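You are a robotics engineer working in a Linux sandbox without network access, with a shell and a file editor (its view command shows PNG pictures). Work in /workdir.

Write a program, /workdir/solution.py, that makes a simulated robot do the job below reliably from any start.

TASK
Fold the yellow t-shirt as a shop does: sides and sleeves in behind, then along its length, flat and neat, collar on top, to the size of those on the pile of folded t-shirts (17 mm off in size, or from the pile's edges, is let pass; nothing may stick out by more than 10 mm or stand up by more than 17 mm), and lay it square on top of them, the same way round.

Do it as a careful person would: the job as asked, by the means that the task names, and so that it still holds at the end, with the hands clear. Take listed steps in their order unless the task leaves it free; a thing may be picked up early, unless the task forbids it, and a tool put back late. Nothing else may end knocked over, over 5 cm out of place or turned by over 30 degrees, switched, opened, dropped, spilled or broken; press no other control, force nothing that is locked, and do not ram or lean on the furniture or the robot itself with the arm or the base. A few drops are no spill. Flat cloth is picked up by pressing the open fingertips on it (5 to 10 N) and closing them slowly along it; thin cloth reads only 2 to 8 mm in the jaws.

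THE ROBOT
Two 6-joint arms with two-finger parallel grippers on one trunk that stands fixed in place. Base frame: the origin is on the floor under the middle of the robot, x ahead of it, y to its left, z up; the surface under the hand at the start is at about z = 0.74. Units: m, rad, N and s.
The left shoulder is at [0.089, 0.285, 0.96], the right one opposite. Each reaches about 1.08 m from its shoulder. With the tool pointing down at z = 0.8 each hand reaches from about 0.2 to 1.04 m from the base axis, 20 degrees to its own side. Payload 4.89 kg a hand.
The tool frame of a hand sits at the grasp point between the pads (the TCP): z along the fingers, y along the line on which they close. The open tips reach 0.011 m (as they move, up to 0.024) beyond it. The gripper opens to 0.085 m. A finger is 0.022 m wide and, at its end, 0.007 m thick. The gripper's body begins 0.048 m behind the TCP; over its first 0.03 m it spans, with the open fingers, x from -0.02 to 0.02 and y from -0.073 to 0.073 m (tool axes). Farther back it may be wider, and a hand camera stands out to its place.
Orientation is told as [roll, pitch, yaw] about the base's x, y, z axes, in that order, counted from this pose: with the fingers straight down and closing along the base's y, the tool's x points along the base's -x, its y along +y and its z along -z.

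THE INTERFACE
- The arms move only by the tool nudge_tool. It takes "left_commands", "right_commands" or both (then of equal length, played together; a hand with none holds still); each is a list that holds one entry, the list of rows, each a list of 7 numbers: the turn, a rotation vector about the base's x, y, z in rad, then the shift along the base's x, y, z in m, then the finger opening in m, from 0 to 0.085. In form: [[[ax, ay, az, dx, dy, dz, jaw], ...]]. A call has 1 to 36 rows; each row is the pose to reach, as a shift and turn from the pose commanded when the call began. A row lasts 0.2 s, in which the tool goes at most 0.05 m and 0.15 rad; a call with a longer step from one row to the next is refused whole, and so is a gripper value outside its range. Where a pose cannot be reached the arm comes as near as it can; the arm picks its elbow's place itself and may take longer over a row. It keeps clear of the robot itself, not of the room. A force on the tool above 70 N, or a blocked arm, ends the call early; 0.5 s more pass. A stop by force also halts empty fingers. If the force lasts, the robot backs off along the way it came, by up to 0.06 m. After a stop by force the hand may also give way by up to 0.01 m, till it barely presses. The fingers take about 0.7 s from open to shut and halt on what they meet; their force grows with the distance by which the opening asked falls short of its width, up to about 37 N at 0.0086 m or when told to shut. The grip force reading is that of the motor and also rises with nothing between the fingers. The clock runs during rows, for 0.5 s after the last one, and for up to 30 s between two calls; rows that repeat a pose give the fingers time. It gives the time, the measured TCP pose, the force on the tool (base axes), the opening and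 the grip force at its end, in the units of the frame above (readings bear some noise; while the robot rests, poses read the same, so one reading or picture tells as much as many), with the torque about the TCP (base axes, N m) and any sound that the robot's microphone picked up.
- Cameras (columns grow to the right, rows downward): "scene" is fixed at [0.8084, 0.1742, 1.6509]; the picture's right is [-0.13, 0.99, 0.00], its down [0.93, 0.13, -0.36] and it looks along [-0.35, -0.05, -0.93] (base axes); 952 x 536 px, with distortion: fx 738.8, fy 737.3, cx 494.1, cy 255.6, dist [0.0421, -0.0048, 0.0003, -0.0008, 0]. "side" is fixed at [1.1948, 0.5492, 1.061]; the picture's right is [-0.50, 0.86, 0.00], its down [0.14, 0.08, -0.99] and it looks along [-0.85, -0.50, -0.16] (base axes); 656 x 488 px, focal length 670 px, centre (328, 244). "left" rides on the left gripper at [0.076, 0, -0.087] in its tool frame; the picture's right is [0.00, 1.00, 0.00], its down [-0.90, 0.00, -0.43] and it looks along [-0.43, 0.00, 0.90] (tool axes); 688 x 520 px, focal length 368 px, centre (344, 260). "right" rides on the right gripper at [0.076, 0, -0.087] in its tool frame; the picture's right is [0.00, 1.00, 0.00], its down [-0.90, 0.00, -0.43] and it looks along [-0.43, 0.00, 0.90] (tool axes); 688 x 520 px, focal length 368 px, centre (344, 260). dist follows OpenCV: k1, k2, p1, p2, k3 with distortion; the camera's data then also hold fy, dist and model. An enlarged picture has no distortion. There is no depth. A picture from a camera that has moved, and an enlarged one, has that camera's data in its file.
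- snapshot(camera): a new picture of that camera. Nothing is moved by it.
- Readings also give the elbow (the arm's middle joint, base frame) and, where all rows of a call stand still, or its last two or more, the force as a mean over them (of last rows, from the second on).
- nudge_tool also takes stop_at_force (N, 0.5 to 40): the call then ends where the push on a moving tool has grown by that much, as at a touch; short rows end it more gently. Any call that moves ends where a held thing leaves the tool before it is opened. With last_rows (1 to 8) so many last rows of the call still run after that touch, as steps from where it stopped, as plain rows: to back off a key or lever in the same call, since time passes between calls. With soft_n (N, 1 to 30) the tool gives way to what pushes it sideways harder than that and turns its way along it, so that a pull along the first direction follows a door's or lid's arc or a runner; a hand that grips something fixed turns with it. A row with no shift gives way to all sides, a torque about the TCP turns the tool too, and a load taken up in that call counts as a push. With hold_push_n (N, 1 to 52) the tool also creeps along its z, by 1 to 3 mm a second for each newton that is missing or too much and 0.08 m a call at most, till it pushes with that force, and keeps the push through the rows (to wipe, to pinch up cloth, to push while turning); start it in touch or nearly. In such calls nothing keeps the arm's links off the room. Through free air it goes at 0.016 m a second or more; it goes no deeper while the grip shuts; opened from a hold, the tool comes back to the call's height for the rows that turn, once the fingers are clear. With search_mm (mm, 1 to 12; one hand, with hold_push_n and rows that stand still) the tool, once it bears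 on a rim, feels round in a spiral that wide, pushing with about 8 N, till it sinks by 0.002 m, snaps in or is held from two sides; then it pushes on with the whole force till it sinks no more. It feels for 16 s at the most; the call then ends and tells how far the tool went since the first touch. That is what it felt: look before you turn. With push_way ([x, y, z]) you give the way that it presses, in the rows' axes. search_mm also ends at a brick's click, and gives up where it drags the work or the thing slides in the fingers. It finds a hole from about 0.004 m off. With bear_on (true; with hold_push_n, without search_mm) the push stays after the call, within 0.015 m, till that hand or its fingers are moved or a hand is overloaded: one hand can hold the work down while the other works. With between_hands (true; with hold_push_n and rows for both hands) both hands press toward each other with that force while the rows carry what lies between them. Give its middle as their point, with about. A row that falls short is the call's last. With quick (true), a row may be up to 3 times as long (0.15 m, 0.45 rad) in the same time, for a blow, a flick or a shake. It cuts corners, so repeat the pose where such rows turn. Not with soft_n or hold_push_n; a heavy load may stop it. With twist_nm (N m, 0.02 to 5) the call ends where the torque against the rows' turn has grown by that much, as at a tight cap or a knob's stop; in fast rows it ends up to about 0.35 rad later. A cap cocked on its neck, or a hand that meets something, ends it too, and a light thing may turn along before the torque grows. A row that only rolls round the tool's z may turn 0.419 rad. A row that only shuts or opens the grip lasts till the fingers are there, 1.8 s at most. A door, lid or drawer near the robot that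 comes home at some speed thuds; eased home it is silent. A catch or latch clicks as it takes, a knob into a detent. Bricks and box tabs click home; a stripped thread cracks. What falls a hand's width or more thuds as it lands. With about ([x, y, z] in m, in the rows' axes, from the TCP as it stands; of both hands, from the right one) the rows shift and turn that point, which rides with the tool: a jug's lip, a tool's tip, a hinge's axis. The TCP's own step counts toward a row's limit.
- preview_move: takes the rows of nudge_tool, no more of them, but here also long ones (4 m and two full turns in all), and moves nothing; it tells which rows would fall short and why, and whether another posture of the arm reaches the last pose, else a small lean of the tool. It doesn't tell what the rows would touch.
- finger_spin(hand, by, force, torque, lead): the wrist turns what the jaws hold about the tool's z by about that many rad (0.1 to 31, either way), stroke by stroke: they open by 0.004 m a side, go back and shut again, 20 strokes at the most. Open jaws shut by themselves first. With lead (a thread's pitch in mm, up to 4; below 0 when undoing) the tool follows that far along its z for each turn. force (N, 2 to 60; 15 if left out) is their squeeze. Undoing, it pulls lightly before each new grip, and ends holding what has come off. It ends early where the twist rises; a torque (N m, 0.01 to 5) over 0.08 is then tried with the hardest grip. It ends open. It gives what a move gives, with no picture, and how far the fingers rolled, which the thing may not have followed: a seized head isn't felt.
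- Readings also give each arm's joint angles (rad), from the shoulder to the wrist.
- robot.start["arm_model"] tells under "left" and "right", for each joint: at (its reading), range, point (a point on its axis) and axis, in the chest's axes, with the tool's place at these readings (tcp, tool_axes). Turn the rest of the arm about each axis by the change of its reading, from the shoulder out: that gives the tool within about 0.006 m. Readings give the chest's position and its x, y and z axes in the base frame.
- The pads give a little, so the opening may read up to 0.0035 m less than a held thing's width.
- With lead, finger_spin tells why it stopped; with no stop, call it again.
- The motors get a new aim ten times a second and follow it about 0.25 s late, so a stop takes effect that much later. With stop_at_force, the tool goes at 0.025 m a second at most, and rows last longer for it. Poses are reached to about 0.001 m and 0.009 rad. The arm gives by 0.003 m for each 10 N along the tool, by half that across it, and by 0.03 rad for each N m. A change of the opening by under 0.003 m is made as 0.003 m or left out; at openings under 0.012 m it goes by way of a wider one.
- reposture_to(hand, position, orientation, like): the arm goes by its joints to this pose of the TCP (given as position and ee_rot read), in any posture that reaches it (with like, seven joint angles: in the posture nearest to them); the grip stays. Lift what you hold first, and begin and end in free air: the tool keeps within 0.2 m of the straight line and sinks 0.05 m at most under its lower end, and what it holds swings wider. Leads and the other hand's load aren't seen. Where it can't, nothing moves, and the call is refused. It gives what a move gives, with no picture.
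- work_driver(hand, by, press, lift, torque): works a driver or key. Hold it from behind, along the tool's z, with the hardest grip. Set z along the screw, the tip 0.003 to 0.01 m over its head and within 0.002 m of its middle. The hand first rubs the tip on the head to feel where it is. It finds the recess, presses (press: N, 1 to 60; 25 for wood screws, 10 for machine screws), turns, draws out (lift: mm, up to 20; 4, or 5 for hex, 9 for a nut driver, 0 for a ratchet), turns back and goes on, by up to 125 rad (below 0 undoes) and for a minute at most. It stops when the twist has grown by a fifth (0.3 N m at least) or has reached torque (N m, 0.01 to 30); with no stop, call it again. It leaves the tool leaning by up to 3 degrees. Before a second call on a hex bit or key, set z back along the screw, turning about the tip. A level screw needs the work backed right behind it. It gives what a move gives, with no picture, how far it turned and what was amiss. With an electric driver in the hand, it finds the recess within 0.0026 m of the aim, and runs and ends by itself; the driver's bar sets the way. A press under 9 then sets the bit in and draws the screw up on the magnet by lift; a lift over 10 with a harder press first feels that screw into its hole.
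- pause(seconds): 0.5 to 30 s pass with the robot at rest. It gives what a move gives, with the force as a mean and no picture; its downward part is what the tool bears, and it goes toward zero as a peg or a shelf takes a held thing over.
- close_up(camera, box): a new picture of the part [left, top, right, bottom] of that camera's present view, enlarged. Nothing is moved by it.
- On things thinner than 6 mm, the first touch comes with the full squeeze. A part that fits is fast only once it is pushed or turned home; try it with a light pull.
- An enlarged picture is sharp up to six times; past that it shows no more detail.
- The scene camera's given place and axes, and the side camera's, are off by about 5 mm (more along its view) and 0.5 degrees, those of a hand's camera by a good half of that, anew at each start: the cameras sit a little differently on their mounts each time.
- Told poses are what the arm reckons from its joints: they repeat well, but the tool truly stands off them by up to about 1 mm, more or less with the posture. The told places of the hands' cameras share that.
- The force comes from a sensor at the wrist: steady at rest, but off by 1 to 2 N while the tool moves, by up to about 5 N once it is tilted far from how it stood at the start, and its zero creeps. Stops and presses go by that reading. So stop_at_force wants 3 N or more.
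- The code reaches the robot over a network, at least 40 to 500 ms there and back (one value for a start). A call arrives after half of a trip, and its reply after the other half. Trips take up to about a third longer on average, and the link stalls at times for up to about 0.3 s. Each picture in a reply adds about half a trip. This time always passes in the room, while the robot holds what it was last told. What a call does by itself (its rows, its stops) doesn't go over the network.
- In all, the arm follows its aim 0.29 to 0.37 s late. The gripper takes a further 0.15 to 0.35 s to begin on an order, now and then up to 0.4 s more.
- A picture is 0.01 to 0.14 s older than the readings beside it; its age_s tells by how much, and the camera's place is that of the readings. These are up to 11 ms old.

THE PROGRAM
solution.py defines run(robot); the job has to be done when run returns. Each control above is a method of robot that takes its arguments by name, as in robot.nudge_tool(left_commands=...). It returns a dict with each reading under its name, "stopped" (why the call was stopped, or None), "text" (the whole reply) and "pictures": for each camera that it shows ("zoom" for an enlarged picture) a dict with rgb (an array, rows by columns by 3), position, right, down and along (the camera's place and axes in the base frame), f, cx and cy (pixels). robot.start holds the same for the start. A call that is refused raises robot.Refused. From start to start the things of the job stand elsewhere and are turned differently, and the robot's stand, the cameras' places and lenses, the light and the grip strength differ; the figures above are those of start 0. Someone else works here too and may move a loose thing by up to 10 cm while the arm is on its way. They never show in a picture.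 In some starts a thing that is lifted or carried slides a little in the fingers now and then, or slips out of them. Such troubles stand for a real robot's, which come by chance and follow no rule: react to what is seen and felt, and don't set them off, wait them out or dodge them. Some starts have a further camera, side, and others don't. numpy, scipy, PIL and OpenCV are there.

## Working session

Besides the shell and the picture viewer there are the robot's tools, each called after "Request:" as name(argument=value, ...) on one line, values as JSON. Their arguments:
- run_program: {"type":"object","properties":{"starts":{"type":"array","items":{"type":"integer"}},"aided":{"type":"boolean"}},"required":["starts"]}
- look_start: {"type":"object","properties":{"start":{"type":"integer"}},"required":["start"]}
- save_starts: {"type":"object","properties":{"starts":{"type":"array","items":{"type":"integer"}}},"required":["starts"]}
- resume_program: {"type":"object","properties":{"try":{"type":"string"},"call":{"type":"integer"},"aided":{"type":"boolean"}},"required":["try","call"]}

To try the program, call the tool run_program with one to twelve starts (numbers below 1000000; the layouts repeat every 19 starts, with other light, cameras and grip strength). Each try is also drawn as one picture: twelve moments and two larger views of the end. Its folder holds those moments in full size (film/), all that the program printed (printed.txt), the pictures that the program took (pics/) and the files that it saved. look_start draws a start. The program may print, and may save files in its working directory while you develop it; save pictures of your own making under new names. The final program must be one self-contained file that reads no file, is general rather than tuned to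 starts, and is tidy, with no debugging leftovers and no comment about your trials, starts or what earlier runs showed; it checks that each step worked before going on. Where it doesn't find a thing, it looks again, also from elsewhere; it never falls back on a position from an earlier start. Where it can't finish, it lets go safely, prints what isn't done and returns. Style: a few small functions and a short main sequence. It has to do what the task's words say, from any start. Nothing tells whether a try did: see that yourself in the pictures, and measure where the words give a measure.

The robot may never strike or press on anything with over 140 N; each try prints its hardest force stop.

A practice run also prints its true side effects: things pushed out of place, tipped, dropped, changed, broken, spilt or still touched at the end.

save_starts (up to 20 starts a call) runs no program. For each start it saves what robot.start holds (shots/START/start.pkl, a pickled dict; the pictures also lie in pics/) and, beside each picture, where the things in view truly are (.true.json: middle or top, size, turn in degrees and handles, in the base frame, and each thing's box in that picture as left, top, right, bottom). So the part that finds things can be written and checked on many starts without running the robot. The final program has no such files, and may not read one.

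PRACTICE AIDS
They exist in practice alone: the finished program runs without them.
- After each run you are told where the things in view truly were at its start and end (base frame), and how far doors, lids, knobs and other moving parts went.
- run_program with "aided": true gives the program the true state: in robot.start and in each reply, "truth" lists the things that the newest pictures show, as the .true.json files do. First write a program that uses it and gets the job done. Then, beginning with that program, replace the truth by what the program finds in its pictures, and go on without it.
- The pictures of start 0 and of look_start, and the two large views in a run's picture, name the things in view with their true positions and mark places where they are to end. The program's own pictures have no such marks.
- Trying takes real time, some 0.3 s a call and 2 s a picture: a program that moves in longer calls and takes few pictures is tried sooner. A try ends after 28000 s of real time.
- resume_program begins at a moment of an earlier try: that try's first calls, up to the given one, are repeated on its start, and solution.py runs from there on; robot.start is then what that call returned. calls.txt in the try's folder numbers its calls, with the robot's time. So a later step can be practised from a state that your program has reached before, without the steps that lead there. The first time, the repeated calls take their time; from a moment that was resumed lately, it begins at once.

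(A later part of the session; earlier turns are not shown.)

```bash
cd /workdir; sed -n 420,800p main.py
```

```text
    baseline = unit(plane(np.subtract(pictures[0]["position"], pictures[1]["position"])))
    parallax = dot(unit(np.array([grid[1, 0], grid[0, 1]]) - grid[0, 0]), baseline)
    agreement = [gaussian_filter(grain(pictures[0], height) * grain(pictures[1], height), 6) for height in heights]
    best = np.argmax(agreement, 0)
    return grey_opening(heights[best * (best < len(heights) - 5)], 13)


# Half the outline of the flat shirt: from between the collar's tips, real part up, imaginary part sideways.
CUFF_TOP, CUFF_BOTTOM, HEM_CORNER = -0.114 + 0.25j, -0.194 + 0.195j, -0.42 + 0.152j
HALF_OUTLINE = [("neck", -0.019), ("neck", -0.0135 + 0.03j), ("shoulder", 0.0515j), ("shoulder", -0.0095 + 0.061j),
                ("shoulder", -0.0235 + 0.089j), ("sleeve", -0.041 + 0.133j), ("sleeve", -0.052 + 0.155j),
                ("cuff", CUFF_TOP), ("armpit", CUFF_BOTTOM), ("side", -0.18 + 0.158j), ("hem", HEM_CORNER),
                (None, HEM_CORNER.real)]


def mirrored(z, side):
    return z.real + 1j * side * np.imag(z)


def make_pattern():
    rows = []
    for (part, a), (_, b) in zip(HALF_OUTLINE, HALF_OUTLINE[1:]):
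        n = round(abs(b - a) / 0.004)
        rows += [(mirrored(a + (k + 0.5) / n * (b - a), side), mirrored(-1j * unit(b - a), side), part, side,
                  {"neck": 2.5, "shoulder": 2.0, "side": 0.6, "hem": 0.6}.get(part, 1.0))
                 for k in range(n) for side in (1, -1)]
    return SimpleNamespace(**dict(zip(("points", "normals", "part", "side", "weight"), map(np.array, zip(*rows)))))


PATTERN = make_pattern()
COLLAR = (np.abs(PATTERN.points.imag) < 0.1) & (PATTERN.part != "hem")


def settle_pattern(patch, neck, up, weight=PATTERN.weight):
    """Draws the pattern onto the outline; gives its place and how well each of its points is met."""
    for slack in (0.015, 0.01, 0.007, 0.005, 0.004, 0.004, 0.006):
        points, normals = neck + up * PATTERN.points, up * PATTERN.normals
        distance, nearest = patch.tree.query(space(points))
        met = np.exp(-(distance / slack) ** 2 / 2) * (dot(normals, patch.normals[nearest]) > 0.85)
        slopes = np.c_[normals.real, normals.imag, dot(1j * (points - neck), normals)]
        weighted = slopes.T * met * weight
        dx, dy, turn = np.linalg.solve(weighted @ slopes + np.diag([0.1, 0.1, 0.002]),
                                       weighted @ dot(patch.points[nearest] - points, normals))
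        neck, up = neck + dx + 1j * dy, up * np.exp(1j * turn)
    return neck, up, met


def fit_pattern(patch):
    """The place of the flat pattern that explains most of a shirt's outline."""
    points, normals, guesses = patch.points[::4], patch.normals[::4], []
    for up in np.exp(1j * np.radians(np.arange(0, 360, 3))):
        i, j = np.nonzero(dot(normals[:, None], up * PATTERN.normals) > 0.95)
        chest = points[i] - up * (PATTERN.points[j] + 0.15) - patch.centre
        votes = gaussian_filter(np.histogram2d(chest.real, chest.imag, 100, [[-0.25, 0.25]] * 2, weights=PATTERN.weight[j])[0], 1)
        row, column = np.unravel_index(votes.argmax(), votes.shape)
        guesses.append((votes.max(), patch.centre + 0.005 * complex(row - 49.5, column - 49.5) + 0.15 * up, up))
    peaks = [g for k, g in enumerate(guesses) if g[0] >= max(guesses[k - 1][0], guesses[(k + 1) % len(guesses)][0])]
    fits = [settle_pattern(patch, neck, up) for _, neck, up in sorted(peaks, key=lambda g: -g[0])[:12]]
    return max(fits, key=lambda fit: fit[2] @ PATTERN.weight)


def fit_collar(patch, neck, up):
    """The collar near a given place: where it is, its direction, and how well the outline follows it on its worse side."""
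    neck, up, met = settle_pattern(patch, neck, up, PATTERN.weight * COLLAR)
    return SimpleNamespace(place=neck, up=up, match=min(met[COLLAR & (PATTERN.side == side)].mean() for side in (1, -1)))


def stitching(view, grid, patch):
    """How clearly a line of stitches runs beside each point of the outline."""
    light = np.log(1 + view[..., :2].sum(2).astype(np.float32))
    places = patch.points[:, None] - np.arange(0.001, 0.024, 0.001) * patch.normals[:, None]
    rows, columns = (((places - grid[0, 0]) / (end - grid[0, 0])).real.astype(np.float32) for end in (grid[1, 0], grid[0, 1]))
    band = cv2.remap(light, columns, rows, cv2.INTER_LINEAR)
    valley = np.minimum(np.minimum(band[:, :-6], band[:, 6:]) - band[:, 3:-3], 0.12)
    return gaussian_filter1d(maximum_filter1d(valley, 3, axis=1), 8, axis=0, mode="wrap").max(1)


class Shirt:
    """The yellow shirt in a view from above; one that was seen before is followed from where it lay."""

    def __init__(self, view, grid, patch, before=None):
        self.patch, self.points, self.normals, self.centre = patch, patch.points, patch.normals, patch.centre
        self.neck, self.up, self.met = settle_pattern(patch, before.neck, before.up) if before else fit_pattern(patch)
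        self.match, self.collar = self.met @ PATTERN.weight, fit_collar(patch, self.neck, self.up)
        self.hem_corners = {side: self.points[dot(self.points, self.up * (-1 + 0.8j * side)).argmax()] for side in (1, -1)}
        self.stitched, self.face_up = stitching(view, grid, patch), find_print(view, grid, patch) is not None

    def unevenness(self):
        """How far the shirt is from lying flat and straight; up to 1 it is fit to be folded."""
        spine, hem = self.collar.place - sum(self.hem_corners.values()) / 2, self.hem_corners[1] - self.hem_corners[-1]
        outline = (self.points - self.collar.place) / unit(spine)
        waists = [np.ptp(np.r_[0, outline.imag[np.abs(outline.real + down) < 0.004]]) for down in (0.25, 0.33)]
        return max((1 - self.collar.match) / 0.6, self.dent(1) / 0.018, self.dent(-1) / 0.018, (0.14 - self.patch.area) / 0.01, (0.3 - abs(hem)) / 0.045,
                   abs(abs(spine) - 0.418) / 0.02, np.abs(np.subtract(waists, 0.303)).max() / 0.022,
                   np.abs(np.angle([self.collar.up / spine, hem / (1j * spine)])).max() / 0.12)

    def dent(self, side):
        """How far the collar's tip on one side falls short of its place, as it does where the shoulder is turned over."""
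        outline = (self.points - self.neck) / self.up
        return -np.where(np.abs(outline.imag - 0.06 * side) < 0.03, outline.real, -1).max()

    def place(self, local, side=1):
        return self.neck + self.up * mirrored(local, side)

    def edge_near(self, place):
        return self.points[np.abs(self.points - place).argmin()]

    def corners(self):
        """The outline's corners as (place, outward normal, merit); sharp and hemmed ones count most."""
        bulge = dot(2 * self.points - np.roll(self.points, 25) - np.roll(self.points, -25), self.normals)
        merit = bulge + np.minimum(0.13, 1.6 * maximum_filter1d(self.stitched, 41, mode="wrap"))
        found = (bulge > 0.008) & (bulge == maximum_filter1d(bulge, 41, mode="wrap"))
        return list(zip(self.points[found], self.normals[found], merit[found]))


class Box:
    """The box round something folded; its own places count up (real) and sideways (imaginary) from its centre."""

    def __init__(self, patch, up):
        for slack in (0.6, 0.4, 0.3):
            slants = [np.angle(patch.normals / (up * edge)) for edge in (1j, -1j, -1)]
            facing = [np.abs(slant) < max(slack, np.sort(np.abs(slant))[20]) for slant in slants]
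            up = up * np.exp(1j * np.dot([0.4, 0.4, 0.2], [slant[chosen].mean() for slant, chosen in zip(slants, facing)]))
        points = patch.points / up
        left, right, bottom = np.median(points.imag[facing[0]]), np.median(points.imag[facing[1]]), np.median(points.real[facing[2]])
        self.up, top = up, points.real.max()
        self.centre = self.up * complex(top + bottom, left + right) / 2
        self.length, self.width, self.patch = top - bottom, left - right, patch
        self.outline = (patch.points - self.centre) / self.up

    def place(self, local):
        return self.centre + self.up * local

    def distance(self, places):
        local = (places - self.centre) / self.up
        return np.hypot(np.maximum(0, np.abs(local.real) - self.length / 2), np.maximum(0, np.abs(local.imag) - self.width / 2))

    def edge_toward(self, direction, start=0j):
        """Where a ray from one of its own places leaves the outline."""
        seen = (self.outline - start) / direction
        return self.patch.points[np.where(np.abs(seen.imag) < 0.004, seen.real, -1).argmax()]

    def bulge(self):
        """What stands out most from the run of the sides or of the lower end: how far, from where, and which way."""
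        found = []
        for way, half in ((1j, self.length / 2), (-1j, self.length / 2), (-1, self.width / 2)):
            seen = self.outline / way
            run = np.percentile(np.r_[seen.real[(seen.real > 0) & (np.abs(seen.imag) < 0.75 * half)], 0], 35)
            along = np.median(seen.imag[seen.real > seen.real.max() - 0.003])
            found.append((seen.real.max() - run, self.place(way * complex(run, along)), way * self.up))
        return max(found, key=lambda bulge: bulge[0])

    def sticks_out(self):
        return self.bulge()[0]


class Bundle(Box):
    """The folded shirt in a view from above; its collar is at the end that lies farthest from the print."""

    def __init__(self, view, grid, patch):
        printed = find_print(view, grid, patch)
        self.face_up = printed is not None
        super().__init__(patch, min(patch.axis * 1j ** np.arange(4), key=lambda up: dot(printed - patch.centre, up)) if self.face_up else patch.axis)

    def shows_collar(self):
        """Whether the upper end of the outline has the collar's two tips, about level, and the notch between them."""
        left, notch, right = (self.length / 2 - np.where(np.abs(self.outline.imag - across) < reach, self.outline.real, -1).max()
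                              for across, reach in ((0.055, 0.03), (0, 0.005), (-0.055, 0.03)))
        return max(left, right) < 0.022 and 0.004 < notch < 0.04


# ---------------------------------------------------------------- looking about

SHADED_RIM = 0.006  # the rounded rim of a folded shirt is too dark to show its colour


def rest_pose(arms, hand):
    """A pose beside the table from which the hand is out of the way."""
    table = arms.table
    choices = [pose(BASE[hand] + 0.42 * np.exp(1j * a), 0.32, a, jaw=AJAR) for a in SIDE[hand] * np.arange(-0.6, 0.7, 0.1)]
    wall = [TABLE_DEPTH - (table.local(plane(posture(hand, q)[2])).imag + RADII).max() for q in choices]
    return choices[max(k for k, room in enumerate(wall) if room >= min(0.06, max(wall)))]


def detours(start, goals, rest):
    """Ways for both hands from start to goals, from plain ones to ever more devious ones."""
    yield {h: [start[h], goals[h]] for h in HANDS}
    for h in HANDS:
        yield {h: [start[h], goals[h]], OTHER[h]: [start[OTHER[h]], start[OTHER[h]], goals[OTHER[h]]]}
    yield {h: [start[h], rest[h], goals[h]] for h in HANDS}
    yield {h: [moved(start[h], 0.12 + 0j), moved(goals[h], 0.06 + 0j), goals[h]] for h in HANDS}
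    chance = np.random.default_rng(0)
    for _ in range(150):
        way = {}
        for h in HANDS:
            aside = [moved(q, 0.08 * (unit(plane(q) - plane(ends[OTHER[h]])) + complex(*chance.normal(size=2))), chance.uniform(0, 0.12))
                     for q, ends in ((start[h], start), (goals[h], goals))]
            way[h] = [aside[0], (*aside, rest[h])[chance.integers(3)], aside[1], goals[h]]
        yield way


def free_way(arms, goals, height=0.2, supposed=None):
    """The room on a good way of empty hands to poses, from where they are or are supposed to be, and that way.

    A hand that has no goal goes to rest.
    """
    rest = {h: rest_pose(arms, h) for h in HANDS}
    start, goals = {**rest, **supposed} if supposed else arms.aim, {**rest, **goals}
    raised = {h: moved(start[h], rise=max(0.0, min(height, goals[h][2]) - start[h][2])) for h in HANDS}
    narrow = {h: moved(goals[h], jaw=min(goals[h][6], max(AJAR, raised[h][6]))) for h in HANDS}
    enough = min(0.035, *(arms.room({h: [ends[h]] for h in HANDS}, ends) for ends in (start, goals))) - 0.005
    best, doubts = (-np.inf, None), 0
    for way in detours(raised, narrow, rest):
        room = arms.room(way, start)
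        if not supposed and enough < room < 0.04 and not arms.can_follow(way):
            room, doubts = 0.005, doubts + 1
        elif room > enough:
            return room, joined(way, {h: [goals[h]] for h in HANDS})
        best = max(best, (room, joined(way, {h: [goals[h]] for h in HANDS})), key=lambda tried: tried[0])
        if doubts > 5:
            break
    return best


def travel(arms, goals, height=0.2):
    try:
        arms.move(free_way(arms, goals, height)[1])
    except Setback:
        arms.move(free_way(arms, goals, height)[1])


def can_do(arms, paths):
    """Whether the hands can get to the paths, follow them and get away from their ends."""
    ends = {h: moved(p[-1], rise=CLEAR) for h, p in paths.items()}
    room, way = free_way(arms, {h: moved(p[0], rise=0.11) for h, p in paths.items()})
    return (min(room, free_way(arms, {}, supposed=ends)[0]) > SCANT_ROOM - 0.003
            and arms.can_follow(joined(way, {h: [*p, ends[h]] for h, p in paths.items()})))


def nearest_hand(place):
    return min(HANDS, key=lambda h: abs(place - BASE[h]))


def survey(arms, leans):
    """Pictures from above the free end of the table, looking along it."""
    table, pictures = arms.table, []
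    for lean in leans:
        travel(arms, {"right": pose(table.place(0.22 + 0.28j), 0.40, np.angle(table.along), lean * table.along, OPEN)})
        pictures.append(arms.picture("right"))
    return pictures


def look_down_on(arms, place, aside=0.0):
    """A picture of a place, from as nearly above it as the nearer hand can get."""
    hand = nearest_hand(place)
    leans, turns = np.array(list(product(np.arange(-0.19, 0.9, 0.02), (0, 0.3, -0.3, 0.6, -0.6)))).T
    ways, tips = unit(place - BASE[hand]) * np.exp(1j * turns), (0.076 - 0.1115j + 0.46j * np.exp(0.19j)) * np.exp(1j * leans)
    poses = pose(place + (tips.real + 1j * aside) * ways, tips.imag, np.angle(ways), leans * ways, OPEN)
    room = clearances({hand: poses, OTHER[hand]: np.tile(rest_pose(arms, OTHER[hand]), (len(poses), 1))}, arms.table)
    stretch = np.maximum(0, posture(hand, poses)[0] - ARM_SPAN + 0.02)
    travel(arms, {hand: poses[np.argmin(leans + np.abs(turns) + 100 * (np.maximum(0, 0.035 - room) + stretch))]})
    return arms.picture(hand)


def look_back(arms):
    """A picture of the table's near end, for which the right hand swings its fingers toward the robot."""
    arms.play(timed(arms.aim, {"right": [arms.aim["right"] + pose(-0.09 + 0j, 0.016, 0.0, -0.35 + 0j)]}))
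    return arms.picture("right")


def see_yellow(arms, height):
    """The view, its grid and the yellow patch in it; a small patch is looked at from above it."""
    grid = arms.table.place(np.add.outer(np.arange(1.0, -0.1, -0.001), 1j * np.arange(-0.08, 0.72, 0.001)))
    for leans in ((-0.35, 0.2), (-0.6, 0.0, 0.55)):
        pictures = survey(arms, leans)
        patch = largest_patch(is_yellow(top_view(pictures, grid, height)), grid)
        if patch and patch.area > 0.01:
            if patch.area < 0.06:
                pictures.append(look_down_on(arms, patch.centre))
            view = top_view(pictures, grid, height)
            return view, grid, largest_patch(is_yellow(view), grid)
    raise Unable("the yellow t-shirt is not to be seen")


def see_shirt(arms, before=None):
    return Shirt(*see_yellow(arms, 0.003), before)


def see_bundle(arms):
    return Bundle(*see_yellow(arms, 0.018))


def find_pile(arms):
    """Roughly where the pile is, with the tints of its top and of the bare table."""
    grid = arms.table.place(np.add.outer(np.arange(0.1, 1.2, 0.004), 1j * np.arange(0.02, 0.68, 0.004)))
    in_reach = np.minimum(*(np.abs(grid - BASE[h]) for h in HANDS)) < 1.08
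    for lean in (0.55, 0.3, 0.75, 0.0):
        view = top_view(survey(arms, [lean]), grid, 0.03)
        tint, seen = tints(view), view.any(2) & in_reach
        bare = median(tint[seen])
        coloured = seen & (np.abs(tint - bare) > 0.25) & ~is_yellow(view)
        patch = largest_patch(cv2.morphologyEx(coloured.astype(np.uint8), cv2.MORPH_OPEN, np.ones((7, 7))), grid)
        if patch and patch.area > 0.02:
            return patch.centre, median(tint[patch.filled]), bare
    raise Unable("the pile is not to be seen")


def see_pile(arms):
    """The box round the pile's top shirt, its collar up, and the height at which two views of its top agree."""
    centre, colour, bare = find_pile(arms)
    pictures = [look_down_on(arms, centre, aside) for aside in (-0.05, 0.05)]
    grid = centre + np.add.outer(np.arange(-0.22, 0.22, 0.001), 1j * np.arange(-0.22, 0.22, 0.001))
    middle = grid[150:-150, 150:-150]
    height = min(np.arange(0.01, 0.13, 0.002),
                 key=lambda h: np.abs(np.subtract(*(tints(top_view([p], middle, h)) for p in pictures))).mean())
    view = top_view(pictures, grid, height - 0.002)
    alike, light = np.abs(tints(view) - colour) < 0.5 * abs(bare - colour), view.sum(2)
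    patch = alike.any() and largest_patch(alike & (light > 0.55 * np.median(light[alike])), grid)
    if not patch or patch.area < 0.02:
        raise Setback("the pile is not where it was")
    notch = {up: np.abs(patch.points - patch.centre - up * dot(patch.points - patch.centre, up).max()).min() for up in (patch.axis, -patch.axis)}
    pile = Box(patch, max(notch, key=notch.get))
    pile.length, pile.width, pile.height = pile.length + 2 * SHADED_RIM, pile.width + 2 * SHADED_RIM, height
    return pile


# ---------------------------------------------------------------- gripping

def fingertip_shortfall(opening):
    return FINGERTIP - np.interp(opening, [0, 0.02, 0.04, 0.06, 0.085], [0.0245, 0.0247, 0.023, 0.0193, 0.011])


def strain(hand, places, easy):
    """A cost that grows as places get hard to reach."""
    distance = np.abs(places - BASE[hand])
    return (np.maximum(0, distance - easy) / 0.12) ** 2 + 400 * np.maximum(0, distance - 1.01) + 30 * np.maximum(0, 0.27 - distance)


def stages_of(arms, candidates):
    """Poses of both hands that sample each candidate's paths and the way off their ends; a hand without a path rests."""
    rest = {h: [rest_pose(arms, h)] for h in HANDS}
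    paths = [{**rest, **candidate} for candidate in candidates]
    stages = [{h: np.reshape([p[h][round(t * (len(p[h]) - 1))] for p in paths], (-1, 7)) for h in HANDS} for t in (1, 0, 0.7, 0.35)]
    return [*stages, {h: moved(stages[0][h], rise=CLEAR) for h in HANDS}]


def ranked(arms, options):
    """Of options (cost, paths, ...), those that seem to have room, with their full costs and the cheapest first."""
    stages = stages_of(arms, [option[1] for option in options])
    room = rooms(stages, arms.table)
    kept = np.flatnonzero(room > SCANT_ROOM)
    if not len(kept):
        return []
    costs = 250 * np.maximum(0, AMPLE_ROOM - room[kept]) + [options[k][0] for k in kept]
    effort = sum(np.max([strain(h, plane(stage[h][kept]), 0.7) + 0.05 * np.abs(posture(h, stage[h][kept])[1]) for stage in stages], 0) for h in HANDS)
    return [(costs[i], *options[kept[i]][1:]) for i in np.argsort(costs + effort)]


def easiest(arms, options):
    """The easiest of the options that can be carried out, if any; a hand without a path rests."""
    rest = {h: rest_pose(arms, h) for h in HANDS}
    for option in ranked(arms, options)[:40]:
        above = {h: moved(p[0], rise=0.11) for h, p in option[1].items()}
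        if arms.room({h: p + [moved(p[-1], rise=CLEAR)] for h, p in option[1].items()}, {**rest, **above}) > SCANT_ROOM and can_do(arms, option[1]):
            return option
    return None


def edge_grips(hand, edge, outward, bite, tilt=0j, gap=0.009, slant=0.05):
    """Poses with one open finger just outside an edge of the cloth and one, a little higher, pressing on it.

    Far out the hand leans along its pads, for which it may have to turn a little against the edge.
    """
    opening = bite + gap
    for twist in (0, 0.25, -0.25, 0.5, -0.5):
        closing = outward * np.exp(1j * twist)
        place = edge - (bite - opening / 2) * closing
        pads = 1j * closing * np.sign(dot(1j * closing, place - BASE[hand]))
        q = within_reach(hand, pose(place, 0.0, np.angle(pads), pads * dot(tilt, pads) - slant * closing, opening), pads)[0]
        if length(q[4:6]) < 0.7 and posture(hand, q)[0] <= ARM_SPAN:
```

```bash
cd /workdir; sed -n 800,1200p main.py
```

```text
        if length(q[4:6]) < 0.7 and posture(hand, q)[0] <= ARM_SPAN:
            q[2] = 0.009 * abs(tool_frames(q)[1][0, 2, 0]) + (slant - 0.05) * opening / 2 - fingertip_shortfall(opening) - 0.0005
            grips = [np.r_[q[:3], yaw_of(hand, place, ahead), q[4:]] for ahead in (pads, -pads)]
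            return sorted(grips, key=lambda grip: abs(posture(hand, grip)[1][0]))
    return []


def closing_rows(grip, outward):
    """Poses that shut the fingers along the cloth, the inner finger staying where it is."""
    closing = 1j * np.exp(1j * grip[3])
    inward = -closing * np.sign(dot(closing, outward))
    return [moved(grip, inward * (grip[6] - w) / 2, fingertip_shortfall(grip[6]) - fingertip_shortfall(w), w)
            for w in np.r_[np.linspace(grip[6], 0.013, 5)[1:], 0, 0]]


def scooping_rows(hand, edge, outward, ahead, bite):
    """Poses that shut the fingers on a thick edge, the outer one scraping the table, the inner one standing on the cloth."""
    rows = []
    for opening in np.r_[np.linspace(bite + 0.012, 0.013, 6), 0.0105, 0.009]:
        tilt = np.arcsin(0.008 / (opening + 0.007))
        closing, fingers = space(-outward * np.cos(tilt), np.sin(tilt)), space(-outward * np.sin(tilt), -np.cos(tilt))
        tip = space(edge - bite * outward, 0.006) + fingertip_shortfall(opening) * fingers - opening / 2 * closing
        rows.append(pose(plane(tip), tip[2], yaw_of(hand, edge, ahead), -tilt * outward, opening * (opening > 0.012)))
    pads = ahead * np.sign(dot(ahead, edge - BASE[hand]))
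    lean = length(within_reach(hand, rows, pads) - rows).max()
    return [q + pose(0j, 0.009 * np.sin(lean), 0.0, lean * pads) for q in rows]


def pinch(arms, grips, closing):
    """Presses the open fingertips on the cloth, shuts them and makes sure that they hold it."""
    travel(arms, {h: moved(q, rise=0.11) for h, q in grips.items()})
    arms.move({h: [moved(q, rise=0.008), q] for h, q in grips.items()}, speed=[0.035, 0.005])
    arms.play(closing)
    if not all(arms.holds(h) for h in grips):
        raise Setback("a pinch came up empty")


def let_go(arms, away):
    """Opens the hands and draws them off the cloth."""
    arms.play({h: [moved(arms.pose[h], rise=0.01 * abs(tool_frames(arms.pose[h])[1][0, 2, 1]), jaw=AJAR)] for h in away})
    ways = [{h: [moved(arms.aim[h], part * shift, 0.008), moved(arms.aim[h], part * shift, rise) * [1, 1, 1, 1, lean, lean, 1]]
             for h, shift in away.items()} for part, lean, rise in product((1, 0.5, 0, -0.5), (1, 0.5, 0), (0.09, CLEAR + 0.008))]
    arms.move(max(ways, key=lambda way: min(SCANT_ROOM, arms.room(way))), speed=[0.02, 0.04])


def put_down(arms):
    """Lowers whatever the hands may hold over the table and lets it go."""
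    shut = [h for h in HANDS if arms.pose[h][6] < 0.01]
    high = [h for h in shut if arms.pose[h][2] > 0.1 and arms.holds(h)]
    if high:
        middle = np.mean([arms.table.local(plane(arms.pose[h])) for h in high])
        shift = arms.table.place(complex(*np.clip([middle.real, middle.imag], 0.15, 0.35))) - arms.table.place(middle)
        with suppress(Setback):
            arms.move({h: [moved(arms.aim[h], shift), moved(arms.aim[h], shift, 0.06 - arms.aim[h][2])] for h in high})
    if shut:
        with suppress(Setback):
            let_go(arms, {h: 0j for h in shut})


@contextmanager
def recovering(arms):
    """Ends a step that meets a setback with the cloth put down."""
    try:
        yield
    except Setback as setback:
        print("Setback:", setback)
        put_down(arms)


def resting(hand, place, pads, level, opening):
    """The pose in which both open fingertips rest on a level, leaning along their pads as far as it takes."""
    q = within_reach(hand, pose(place, level + 0.02, yaw_of(hand, place, pads), jaw=opening), pads * np.sign(dot(pads, place - BASE[hand])))[0]
    q[2] = level + np.abs(tool_frames(q)[1][0, 2]) @ [0.011, 0.007 + opening / 2, -fingertip_shortfall(opening)]
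    return q


def shovel(arms, places, heights, way, opening, speeds):
    """Moves both open fingertips, pointing a given way, through heights over places."""
    options = []
    for hand, lean, ahead in product(HANDS, (0.55, 0.8, 0.3), (-way, way)):
        tips = np.add(heights, 0.011 * np.sin(lean) - fingertip_shortfall(opening) * np.cos(lean))
        path = list(pose(places, tips, np.unwrap(yaw_of(hand, places, ahead)), lean * way, opening))
        options.append((3 * abs(lean - 0.6) + 2 * (ahead == way) + 20 * length(within_reach(hand, path) - path).max(), {hand: path}))
    plan = easiest(arms, options)
    if not plan:
        raise Setback("a spot to push on is out of reach")
    (hand, path), = plan[1].items()
    travel(arms, {hand: moved(path[0], rise=0.11)})
    arms.move({hand: path}, [0.03, *speeds])
    lift_off(arms, hand)


def plan_press(arms, place, goal, along, level, turn=0.0, opening=0.08):
    """The easiest path, if any, for open fingertips in a row about along a direction to go from a place to a goal and to turn."""
    stations = [(place + t * (goal - place), t * turn) for t in np.linspace(0, 1, 3 + int(abs(turn) / 0.3))]
    options = []
    for hand, twist in product(HANDS, np.arange(8) * np.pi / 4):
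        path = [resting(hand, spot, 1j * along * np.exp(1j * (twist + angle)), level, opening) for spot, angle in stations]
        if np.abs(np.diff(np.array(path)[:, 3])).max() < 1:
            options.append((abs(np.sin(twist)) + 3 * length(np.array(path)[:, 4:6]).max(), {hand: path}))
    return easiest(arms, options)


def press(arms, plan, force):
    """Lowers the fingertips to the start of their path, or till they bear on something; gives the hand and the rest of the path."""
    if not plan:
        raise Setback("a spot to press on is out of reach")
    (hand, path), = plan[1].items()
    travel(arms, {hand: moved(path[0], rise=0.06)}, path[0][2] + 0.06)
    arms.move({hand: [moved(path[0], rise=0.025), path[0]]}, [0.02, 0.005], stop_at_force=force)
    return hand, [moved(q, rise=arms.aim[hand][2] - path[0][2]) for q in path[1:]]


def lift_off(arms, hand):
    """Lifts the open fingertips; the robot may stop them on the way, taking what they rested on for a lost load."""
    with suppress(Setback):
        arms.move({hand: [moved(arms.aim[hand], rise=0.08)]}, 0.02)


def pat(arms, place, along, level):
    """Presses cloth flat with the open fingertips."""
    lift_off(arms, press(arms, plan_press(arms, place, place, along, level, opening=0.05), 5)[0])


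def slide(arms, plan, force=4):
    """Slides something flat along under the open fingertips."""
    hand, path = press(arms, plan, 3)
    pushing = dict(hold_push_n=force, push_way=[0, 0, -1])
    if force > 5:
        arms.play({hand: [arms.aim[hand]] * 6}, **pushing)
        path = [moved(q, rise=arms.aim[hand][2] - path[0][2]) for q in path]
    arms.move({hand: path}, 0.025, **pushing)
    lift_off(arms, hand)


# ---------------------------------------------------------------- spreading the shirt out

def lay_choices(table, pile, hold):
    """Costs, ends, directions and lines of the hands for dragging a hanging shirt out flat, the best first."""
    ends = table.place(np.add.outer(np.arange(0.0, 0.6, 0.02), 1j * np.arange(0.05, 0.6, 0.02))).reshape(-1, 1)
    across = np.exp(1j * np.radians(np.arange(15, 166, 5)))
    if hold.body is None:
        across, forward = np.r_[across, across], np.r_[1j * across, -1j * across]
    else:
        forward = 1j * across * np.sign(dot(1j * hold.across, hold.body))
    cost = (np.angle(across / hold.across) / 1.5) ** 2 + (np.angle(across / 1j) / 1.2) ** 4 + 0 * ends.real
    for h in HANDS:
        end = ends + SIDE[h] * hold.half * across
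        begin = end - (hold.drop + 0.05) * forward
        cost += strain(h, end, 0.88) + 0.5 * strain(h, begin, 0.8) + 2 * strain(h, end - hold.drop * forward, 0.82)
        cost += (np.maximum(0, np.maximum(table.local(begin).imag, table.local(end).imag) - 0.54 + 0.15 * hold.splay) / 0.03) ** 2
        cost += (np.maximum(0, 0.27 - begin.real) / 0.03) ** 2
        cost += 2 * hold.splay * (np.clip(np.abs(end + 0.14 * forward - BASE[h]) - 0.88, 0, 0.15) / 0.05) ** 2
        for spot in hold.next_grips:
            cost += np.minimum(1.5, strain(h, ends + spot.real * forward + SIDE[h] * spot.imag * across, 0.86))
    free = table.local(pile.patch.points).real.min() - 0.01
    for corner, side in product(hold.footprint, (1, -1)):
        spot = table.local(ends + forward * mirrored(corner, side))
        for margin in (spot.real, spot.imag, TABLE_DEPTH - 0.1 - spot.imag, free - spot.real):
            cost += (np.maximum(0, 0.04 - margin) / 0.025) ** 2
    i, j = np.unravel_index(np.argsort(cost, axis=None)[:1200], cost.shape)
    return cost[i, j], ends[i, 0], forward[j], across[j]


def lay_paths(plan, grips, half):
    """Paths that lift the gripped cloth, and that drag it out along the table."""
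    lift, drag, forward, across = {}, {}, plan.forward, plan.turned
    middle, begin = np.mean([plane(q) for q in grips.values()]), plan.end - (plan.drop + 0.05) * forward
    for h, q in grips.items():
        yaw = q[3] + np.angle(across / plan.across)
        if plan.splay:
            yaw += np.angle((np.exp(1j * yaw) / forward) ** 2) / 2
        finish, tilt = plan.end + SIDE[h] * half * across, -SIDE[h] * plan.tilt * across
        top = pose(begin + SIDE[h] * half * across, plan.drop + 0.04, yaw, -SIDE[h] * max(plan.tilt, 0.7 * plan.splay) * across)
        lift[h] = [moved(q, rise=0.05, jaw=0)]
        for t in (0.25, 0.5, 0.75, 1):
            place = middle + t * (begin - middle) + SIDE[h] * half * plan.across * (across / plan.across) ** t
            lift[h].append(lift[h][0] + t * (top - lift[h][0]))
            lift[h][-1][..., :3] = space(place, 0.05 + (plan.drop - 0.01) * t ** 0.6)
        splay = plan.splay * SIDE[h] * np.sign(dot(across, 1j * forward))
        trailing = -forward * np.exp(1j * splay)
        drag[h] = [moved(top, 0.02 * forward, -0.04), pose(finish - 0.09 * forward, 0.08, yaw + 0.7 * splay, tilt + 0.3 * trailing),
                   pose(finish, 0.012, yaw + splay, tilt + 0.55 * trailing)]
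    return lift, drag


def lay_ways(arms, pile, edge, hold, extra_tilt):
    """Ways that seem to have room for the hands to take their edges (place, outward normal) and lay the shirt out by them."""
    line = edge["left"][0] - edge["right"][0]
    plan = SimpleNamespace(across=unit(line), outwards={h: edge[h][1] for h in HANDS}, **hold)
    plan.body = -sum(plan.outwards.values()) if plan.splay else None
    plan.tilt, plan.near = np.clip(3 * (0.15 - abs(line) / 2), 0, 0.25) + extra_tilt, min(plan.half, abs(line) / 2)
    options = [dict(zip(HANDS, grips)) for grips in product(*(edge_grips(h, *edge[h], plan.bite, -SIDE[h] * plan.tilt * plan.across) for h in HANDS))]
    options = [grips for grips in options if clearance(grips, arms.table) > SCANT_ROOM]
    costs, *choices = lay_choices(arms.table, pile, plan) if options else [None]
    for plan.grips in options:
        plan.end, plan.forward, plan.turned = choices
        lift, drag = lay_paths(plan, plan.grips, plan.near)[0], lay_paths(plan, plan.grips, plan.half)[1]
        room = rooms([{h: (lift[h] + drag[h])[k] for h in HANDS} for k in (-1, 4, 2, -2)], arms.table)
        for k in np.flatnonzero(room > AMPLE_ROOM)[:150:11]:
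            plan.end, plan.forward, plan.turned = (choice[k] for choice in choices)
            yield SimpleNamespace(cost=costs[k] + 5 * extra_tilt + sum(strain(h, edge[h][0], 0.88) for h in HANDS), **vars(plan))


def plan_lay(arms, pile, edges, hold):
    """The cheapest safe way, if any, to lay the shirt out by two edges."""
    plans = [plan for pair, tilt in product((edges, edges[::-1]), (0.0, 0.3)) for plan in lay_ways(arms, pile, dict(zip(HANDS, pair)), hold, tilt)]
    for plan in sorted(plans, key=lambda plan: plan.cost):
        (lift, drag), (_, taut_drag) = (lay_paths(plan, plan.grips, half) for half in (plan.near, plan.half))
        ways = [{h: [plan.grips[h], *lift[h], *path[h]] for h in HANDS} for path in (drag, taut_drag)]
        if all(arms.room(way, plan.grips) > AMPLE_ROOM - 0.004 for way in ways) and can_do(arms, ways[0]):
            return plan
    return None


def lay_out(arms, plan):
    """Takes the shirt in both hands, pulls it taut and drags it out flat."""
    def half_apart():
        return abs(plane(arms.pose["left"]) - plane(arms.pose["right"])) / 2

    pinch(arms, plan.grips, {h: closing_rows(plan.grips[h], plan.outwards[h]) for h in HANDS})
    held = dict(arms.pose)
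    taut = hindered = False
    try:
        arms.move(lay_paths(plan, held, min(plan.half, half_apart()))[0])
        if plan.half > half_apart() + 0.003:
            taut = arms.move({h: path[-1:] for h, path in lay_paths(plan, held, plan.half)[0].items()}, stop_at_force=3)
    except FallingShort:
        hindered = True
    drag = lay_paths(plan, held, min(plan.half, half_apart() - 0.008 * taut))[1]
    arms.move({h: path[hindered:] for h, path in drag.items()})
    let_go(arms, {h: -0.035 * unit(plane(drag[h][-1][4:6])) for h in HANDS})


def by_shoulders(shirt, half):
    """A hold on the shoulders, as far out as they lie flat, for a lay that turns the shirt over."""
    line, out, edges = np.array([z for _, z in HALF_OUTLINE[3:8]]), np.arange(half, 0.135, -0.005), []
    for side in (1, -1):
        spots = shirt.place(np.interp(out, line.imag, line.real) + 1j * out, side)
        misses = [max(0.011, abs(shirt.edge_near(spot) - spot)) for spot in spots]
        edges.append((shirt.edge_near(spots[np.argmin(misses)]), shirt.up * np.exp(0.53j * side)))
    return edges, dict(half=half + 0.005, drop=0.35, bite=0.028, splay=0.53,
                       footprint=[z + 0.085 for z in (0.05j, CUFF_TOP, HEM_CORNER)] + [-0.375 + 0.08j] * int(shirt.face_up),
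                       next_grips=[0.05 + 0.07j, -0.33 + 0.07j] if shirt.face_up else [])


def by_corners(shirt, skip):
    """A hold on two good corners that lie far apart."""
    pairs = sorted(combinations(shirt.corners(), 2), key=lambda ab: -abs(ab[0][0] - ab[1][0]) - ab[0][2] - ab[1][2])
    edges = [corner[:2] for corner in pairs[skip % len(pairs)]]
    return edges, dict(half=0.24, drop=0.34, bite=0.026, splay=0.0, footprint=[0.24j, -0.33 + 0.12j], next_grips=[])


def turn_shoulder_out(arms, shirt):
    """Flips a shoulder that lies turned over back out; gives the shirt as it then lies."""
    for level in (0.005, 0.003):
        side = max((1, -1), key=shirt.dent)
        if shirt.face_up or shirt.patch.area < 0.125 or not 0.018 < shirt.dent(side) < 0.06:
            break
        edge, outward = shirt.edge_near(shirt.place(-0.04 + 0.075j, side)), shirt.up * np.exp(0.3j * side)
        with recovering(arms):
            shovel(arms, edge + outward * np.array([-0.065, -0.02, 0.03]), [level, level, 0.03], outward, 0.05, [0.015, 0.015])
        shirt = see_shirt(arms)
    return shirt


def better_place(arms, pile, shirt, edges, hold):
    """The cost, place and turn that would make the shirt easiest to take by a hold."""
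    options = []
    for goal, turn in product(arms.table.place(np.array([0.22 + 0.22j, 0.26 + 0.28j])), np.radians(np.arange(-150, 181, 30))):
        spin = np.exp(1j * turn)
        outline = arms.table.local(goal + (shirt.points - shirt.centre) * spin)
        plan = plan_lay(arms, pile, [(goal + (edge - shirt.centre) * spin, outward * spin) for edge, outward in edges], hold)
        if plan and min(outline.real.min(), outline.imag.min()) > -0.03:
            options.append((plan.cost + 10 + 3 * abs(turn), goal, turn))
    return min(options, key=lambda option: option[0], default=(np.inf, None, None))


def spread(arms, pile):
    """Lays the shirt out again and again till it lies flat on its face."""
    stuck = misses = blind = 0
    for _ in range(14):
        with recovering(arms):
            shirt = turn_shoulder_out(arms, see_shirt(arms))
            blind = 0 if shirt.match > 145 else blind + 1
            if blind > 5:
                break
            if not shirt.face_up and shirt.unevenness() < 2.5:
                if shirt.unevenness() < 1 + 0.15 * misses:
                    return shirt
                misses += 1
            if not blind and stuck < 2:
                edges, hold = by_shoulders(shirt, (0.175, 0.16, 0.19)[misses % 3])
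            else:
                edges, hold = by_corners(shirt, stuck // 2)
            plan = plan_lay(arms, pile, edges, hold)
            cost, stuck = plan.cost if plan else np.inf, stuck + 1
            movable = cost > 15 and shirt.patch.area < 0.05 or not plan and stuck > 3
            other, goal, turn = better_place(arms, pile, shirt, edges, hold) if movable else (cost, None, None)
            if other < cost:
                slide(arms, plan_press(arms, shirt.centre, goal, shirt.up, 0.0, turn))
            elif plan:
                lay_out(arms, plan)
                stuck = 0
    raise Setback("the t-shirt does not come to lie flat")


# ---------------------------------------------------------------- folding

# The side creases lie this far inside the pile's width at the shoulders and at the hem; the last fold takes up some length.
SHOULDER_INSET, HEM_INSET, FOLD_ALLOWANCE = 0.002, 0.024, 0.023
SHOULDER_SPOT = -0.016 + 0.074j
TOW_LAG = 0.22  # a towed shirt stays behind the hands by this part of its way
EASY, HOPELESS = 6.5, 16  # costs of a fold


def across_crease(place, crease, square):
    """Where a place lands when it is folded over a crease that runs square to a direction."""
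    return place - 2 * dot(place - crease, square) * square


def fold_path(held, edge, outward, goal, landing, arch, lean):
    """The arc on which a held edge is turned onto its goal, the fingers leaning back to the crease, and their way off it."""
    square = unit(edge - goal)
    radius = dot(plane(held) - (edge + goal) / 2, square)
    path = []
    for t in np.linspace(0, 1, 9)[1:]:
        step = moved(held, -radius * (1 - np.cos(np.pi * t)) * square, arch * radius * np.sin(np.pi * t) + landing * t ** 0.5, 0.0)
        turn = 2 * t * np.angle(square / outward)
        step[3] += turn
        step[4:6] += space(lean * t * outward * np.exp(1j * turn))[:2]
        path.append(step)
    return path + [moved(path[-1], -0.0175 * square ** 2 / outward, 0.008)]


def fold_options(arms, edges, landing, arch, bite, tilts, leans, spin=1, offset=0j):
    """Options for folding one or two edges (place, outward normal, goal) over, after towing each place z to spin * z + offset."""
    def ways(hand, edge, outward, goal, inward):
        found, lag = [], TOW_LAG * (spin * edge + offset - edge)
        for tilt in tilts:
            for grip in edge_grips(hand, edge, outward, bite, tilt * inward):
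                shut = closing_rows(grip, outward)[-1]
                towed = pose(spin * plane(shut) + offset + lag, shut[2], shut[3] + np.angle(spin), spin * plane(shut[4:6]))
                towing = [moved(q, rise=0.01) for q in (shut, towed) if offset]
                for lean in leans:
                    arc = fold_path(towed, spin * edge + offset + lag, spin * outward, spin * goal + offset - lag / 2, landing, arch, lean)
                    found.append((3 * tilt ** 2 + 4 * (0.65 - lean) + 20 * max(0, -lean), [grip, *towing, *arc]))
        return [way for way, room in zip(found, rooms(stages_of(arms, [{hand: way[1]} for way in found]), arms.table)) if room > SCANT_ROOM]

    options = []
    for hands in permutations(HANDS, len(edges)):
        held = dict(zip(hands, edges))
        across = unit(held["left"][0] - held["right"][0]) if len(edges) == 2 else None
        twisted = (np.angle((across or 1j) / 1j) / 1.3) ** 4
        if twisted > HOPELESS:
            continue
        for way in product(*(ways(h, *held[h], -SIDE[h] * across if across else unit(BASE[h] - held[h][0])) for h in hands)):
            costs, paths = zip(*way)
            options.append((sum(costs) + twisted, dict(zip(hands, paths)), held))
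    return options


def side_folds(arms, edges, *towing):
    return fold_options(arms, edges, 0.016, 0.8, 0.018, (0, 0.25, 0.45, 0.65), (0.65, 0.3, 0.0, -0.3), *towing)


def length_folds(arms, pile, collar, up, shoulders=(SHOULDER_SPOT, np.conj(SHOULDER_SPOT))):
    """Options for folding a strip by its shoulders, to the pile's length; they count from its collar."""
    edges = [(collar + up * z, up, collar + up * across_crease(z, -pile.length - FOLD_ALLOWANCE, 1)) for z in shoulders]
    grips, _, goals = arms.table.local(np.array(edges)).T
    overhang = -min(0, goals.real.min(), goals.imag.min())
    if overhang > 0.065 or grips.imag.min() < 0.005:
        return []
    options = fold_options(arms, edges, 0.025, 0.5, 0.036, (0, 0.25, 0.45, 0.65, -0.3, -0.5), (0.65, 0.4, 0.2, 0.0, -0.15, -0.35))
    return [(cost + 50 * overhang, *rest) for cost, *rest in options]


def folding_cost(arms, pile, collar, up, misses=0.01 * np.array([0, 1, -1, 1j, -1j])):
    """What the length fold of a strip would cost on average, were its collar to miss a place by small amounts."""
    plans = [ranked(arms, length_folds(arms, pile, collar + miss * up, up * np.exp(5j * miss.imag))) for miss in misses]
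    return np.mean([options[0][0] if options else HOPELESS for options in plans])


def better_shifts(arms, pile, collar, up, shifts, limit):
    """Of shifts (cost, spin, offset) of the shirt, those that bring the cost of its length fold under a limit, the best first."""
    def cost(shift, *misses):
        return shift[0] + folding_cost(arms, pile, shift[1] * collar + shift[2], shift[1] * up, *misses)

    rated = [(cost(shift), *shift[1:]) for shift in sorted(shifts, key=lambda shift: cost(shift, [0j]))[:14]]
    return [shift[1:] for shift in sorted(rated, key=lambda shift: shift[0]) if shift[0] < limit]


def fold(arms, plan):
    if not plan:
        raise Setback("a fold is out of reach")
    _, paths, held = plan
    pinch(arms, {h: path[0] for h, path in paths.items()}, {h: closing_rows(path[0], held[h][1]) for h, path in paths.items()})
    arms.move({h: path[1:-1] for h, path in paths.items()}, speed=0.04)
    let_go(arms, {h: 2 * plane(path[-1] - path[-2]) for h, path in paths.items()})
```

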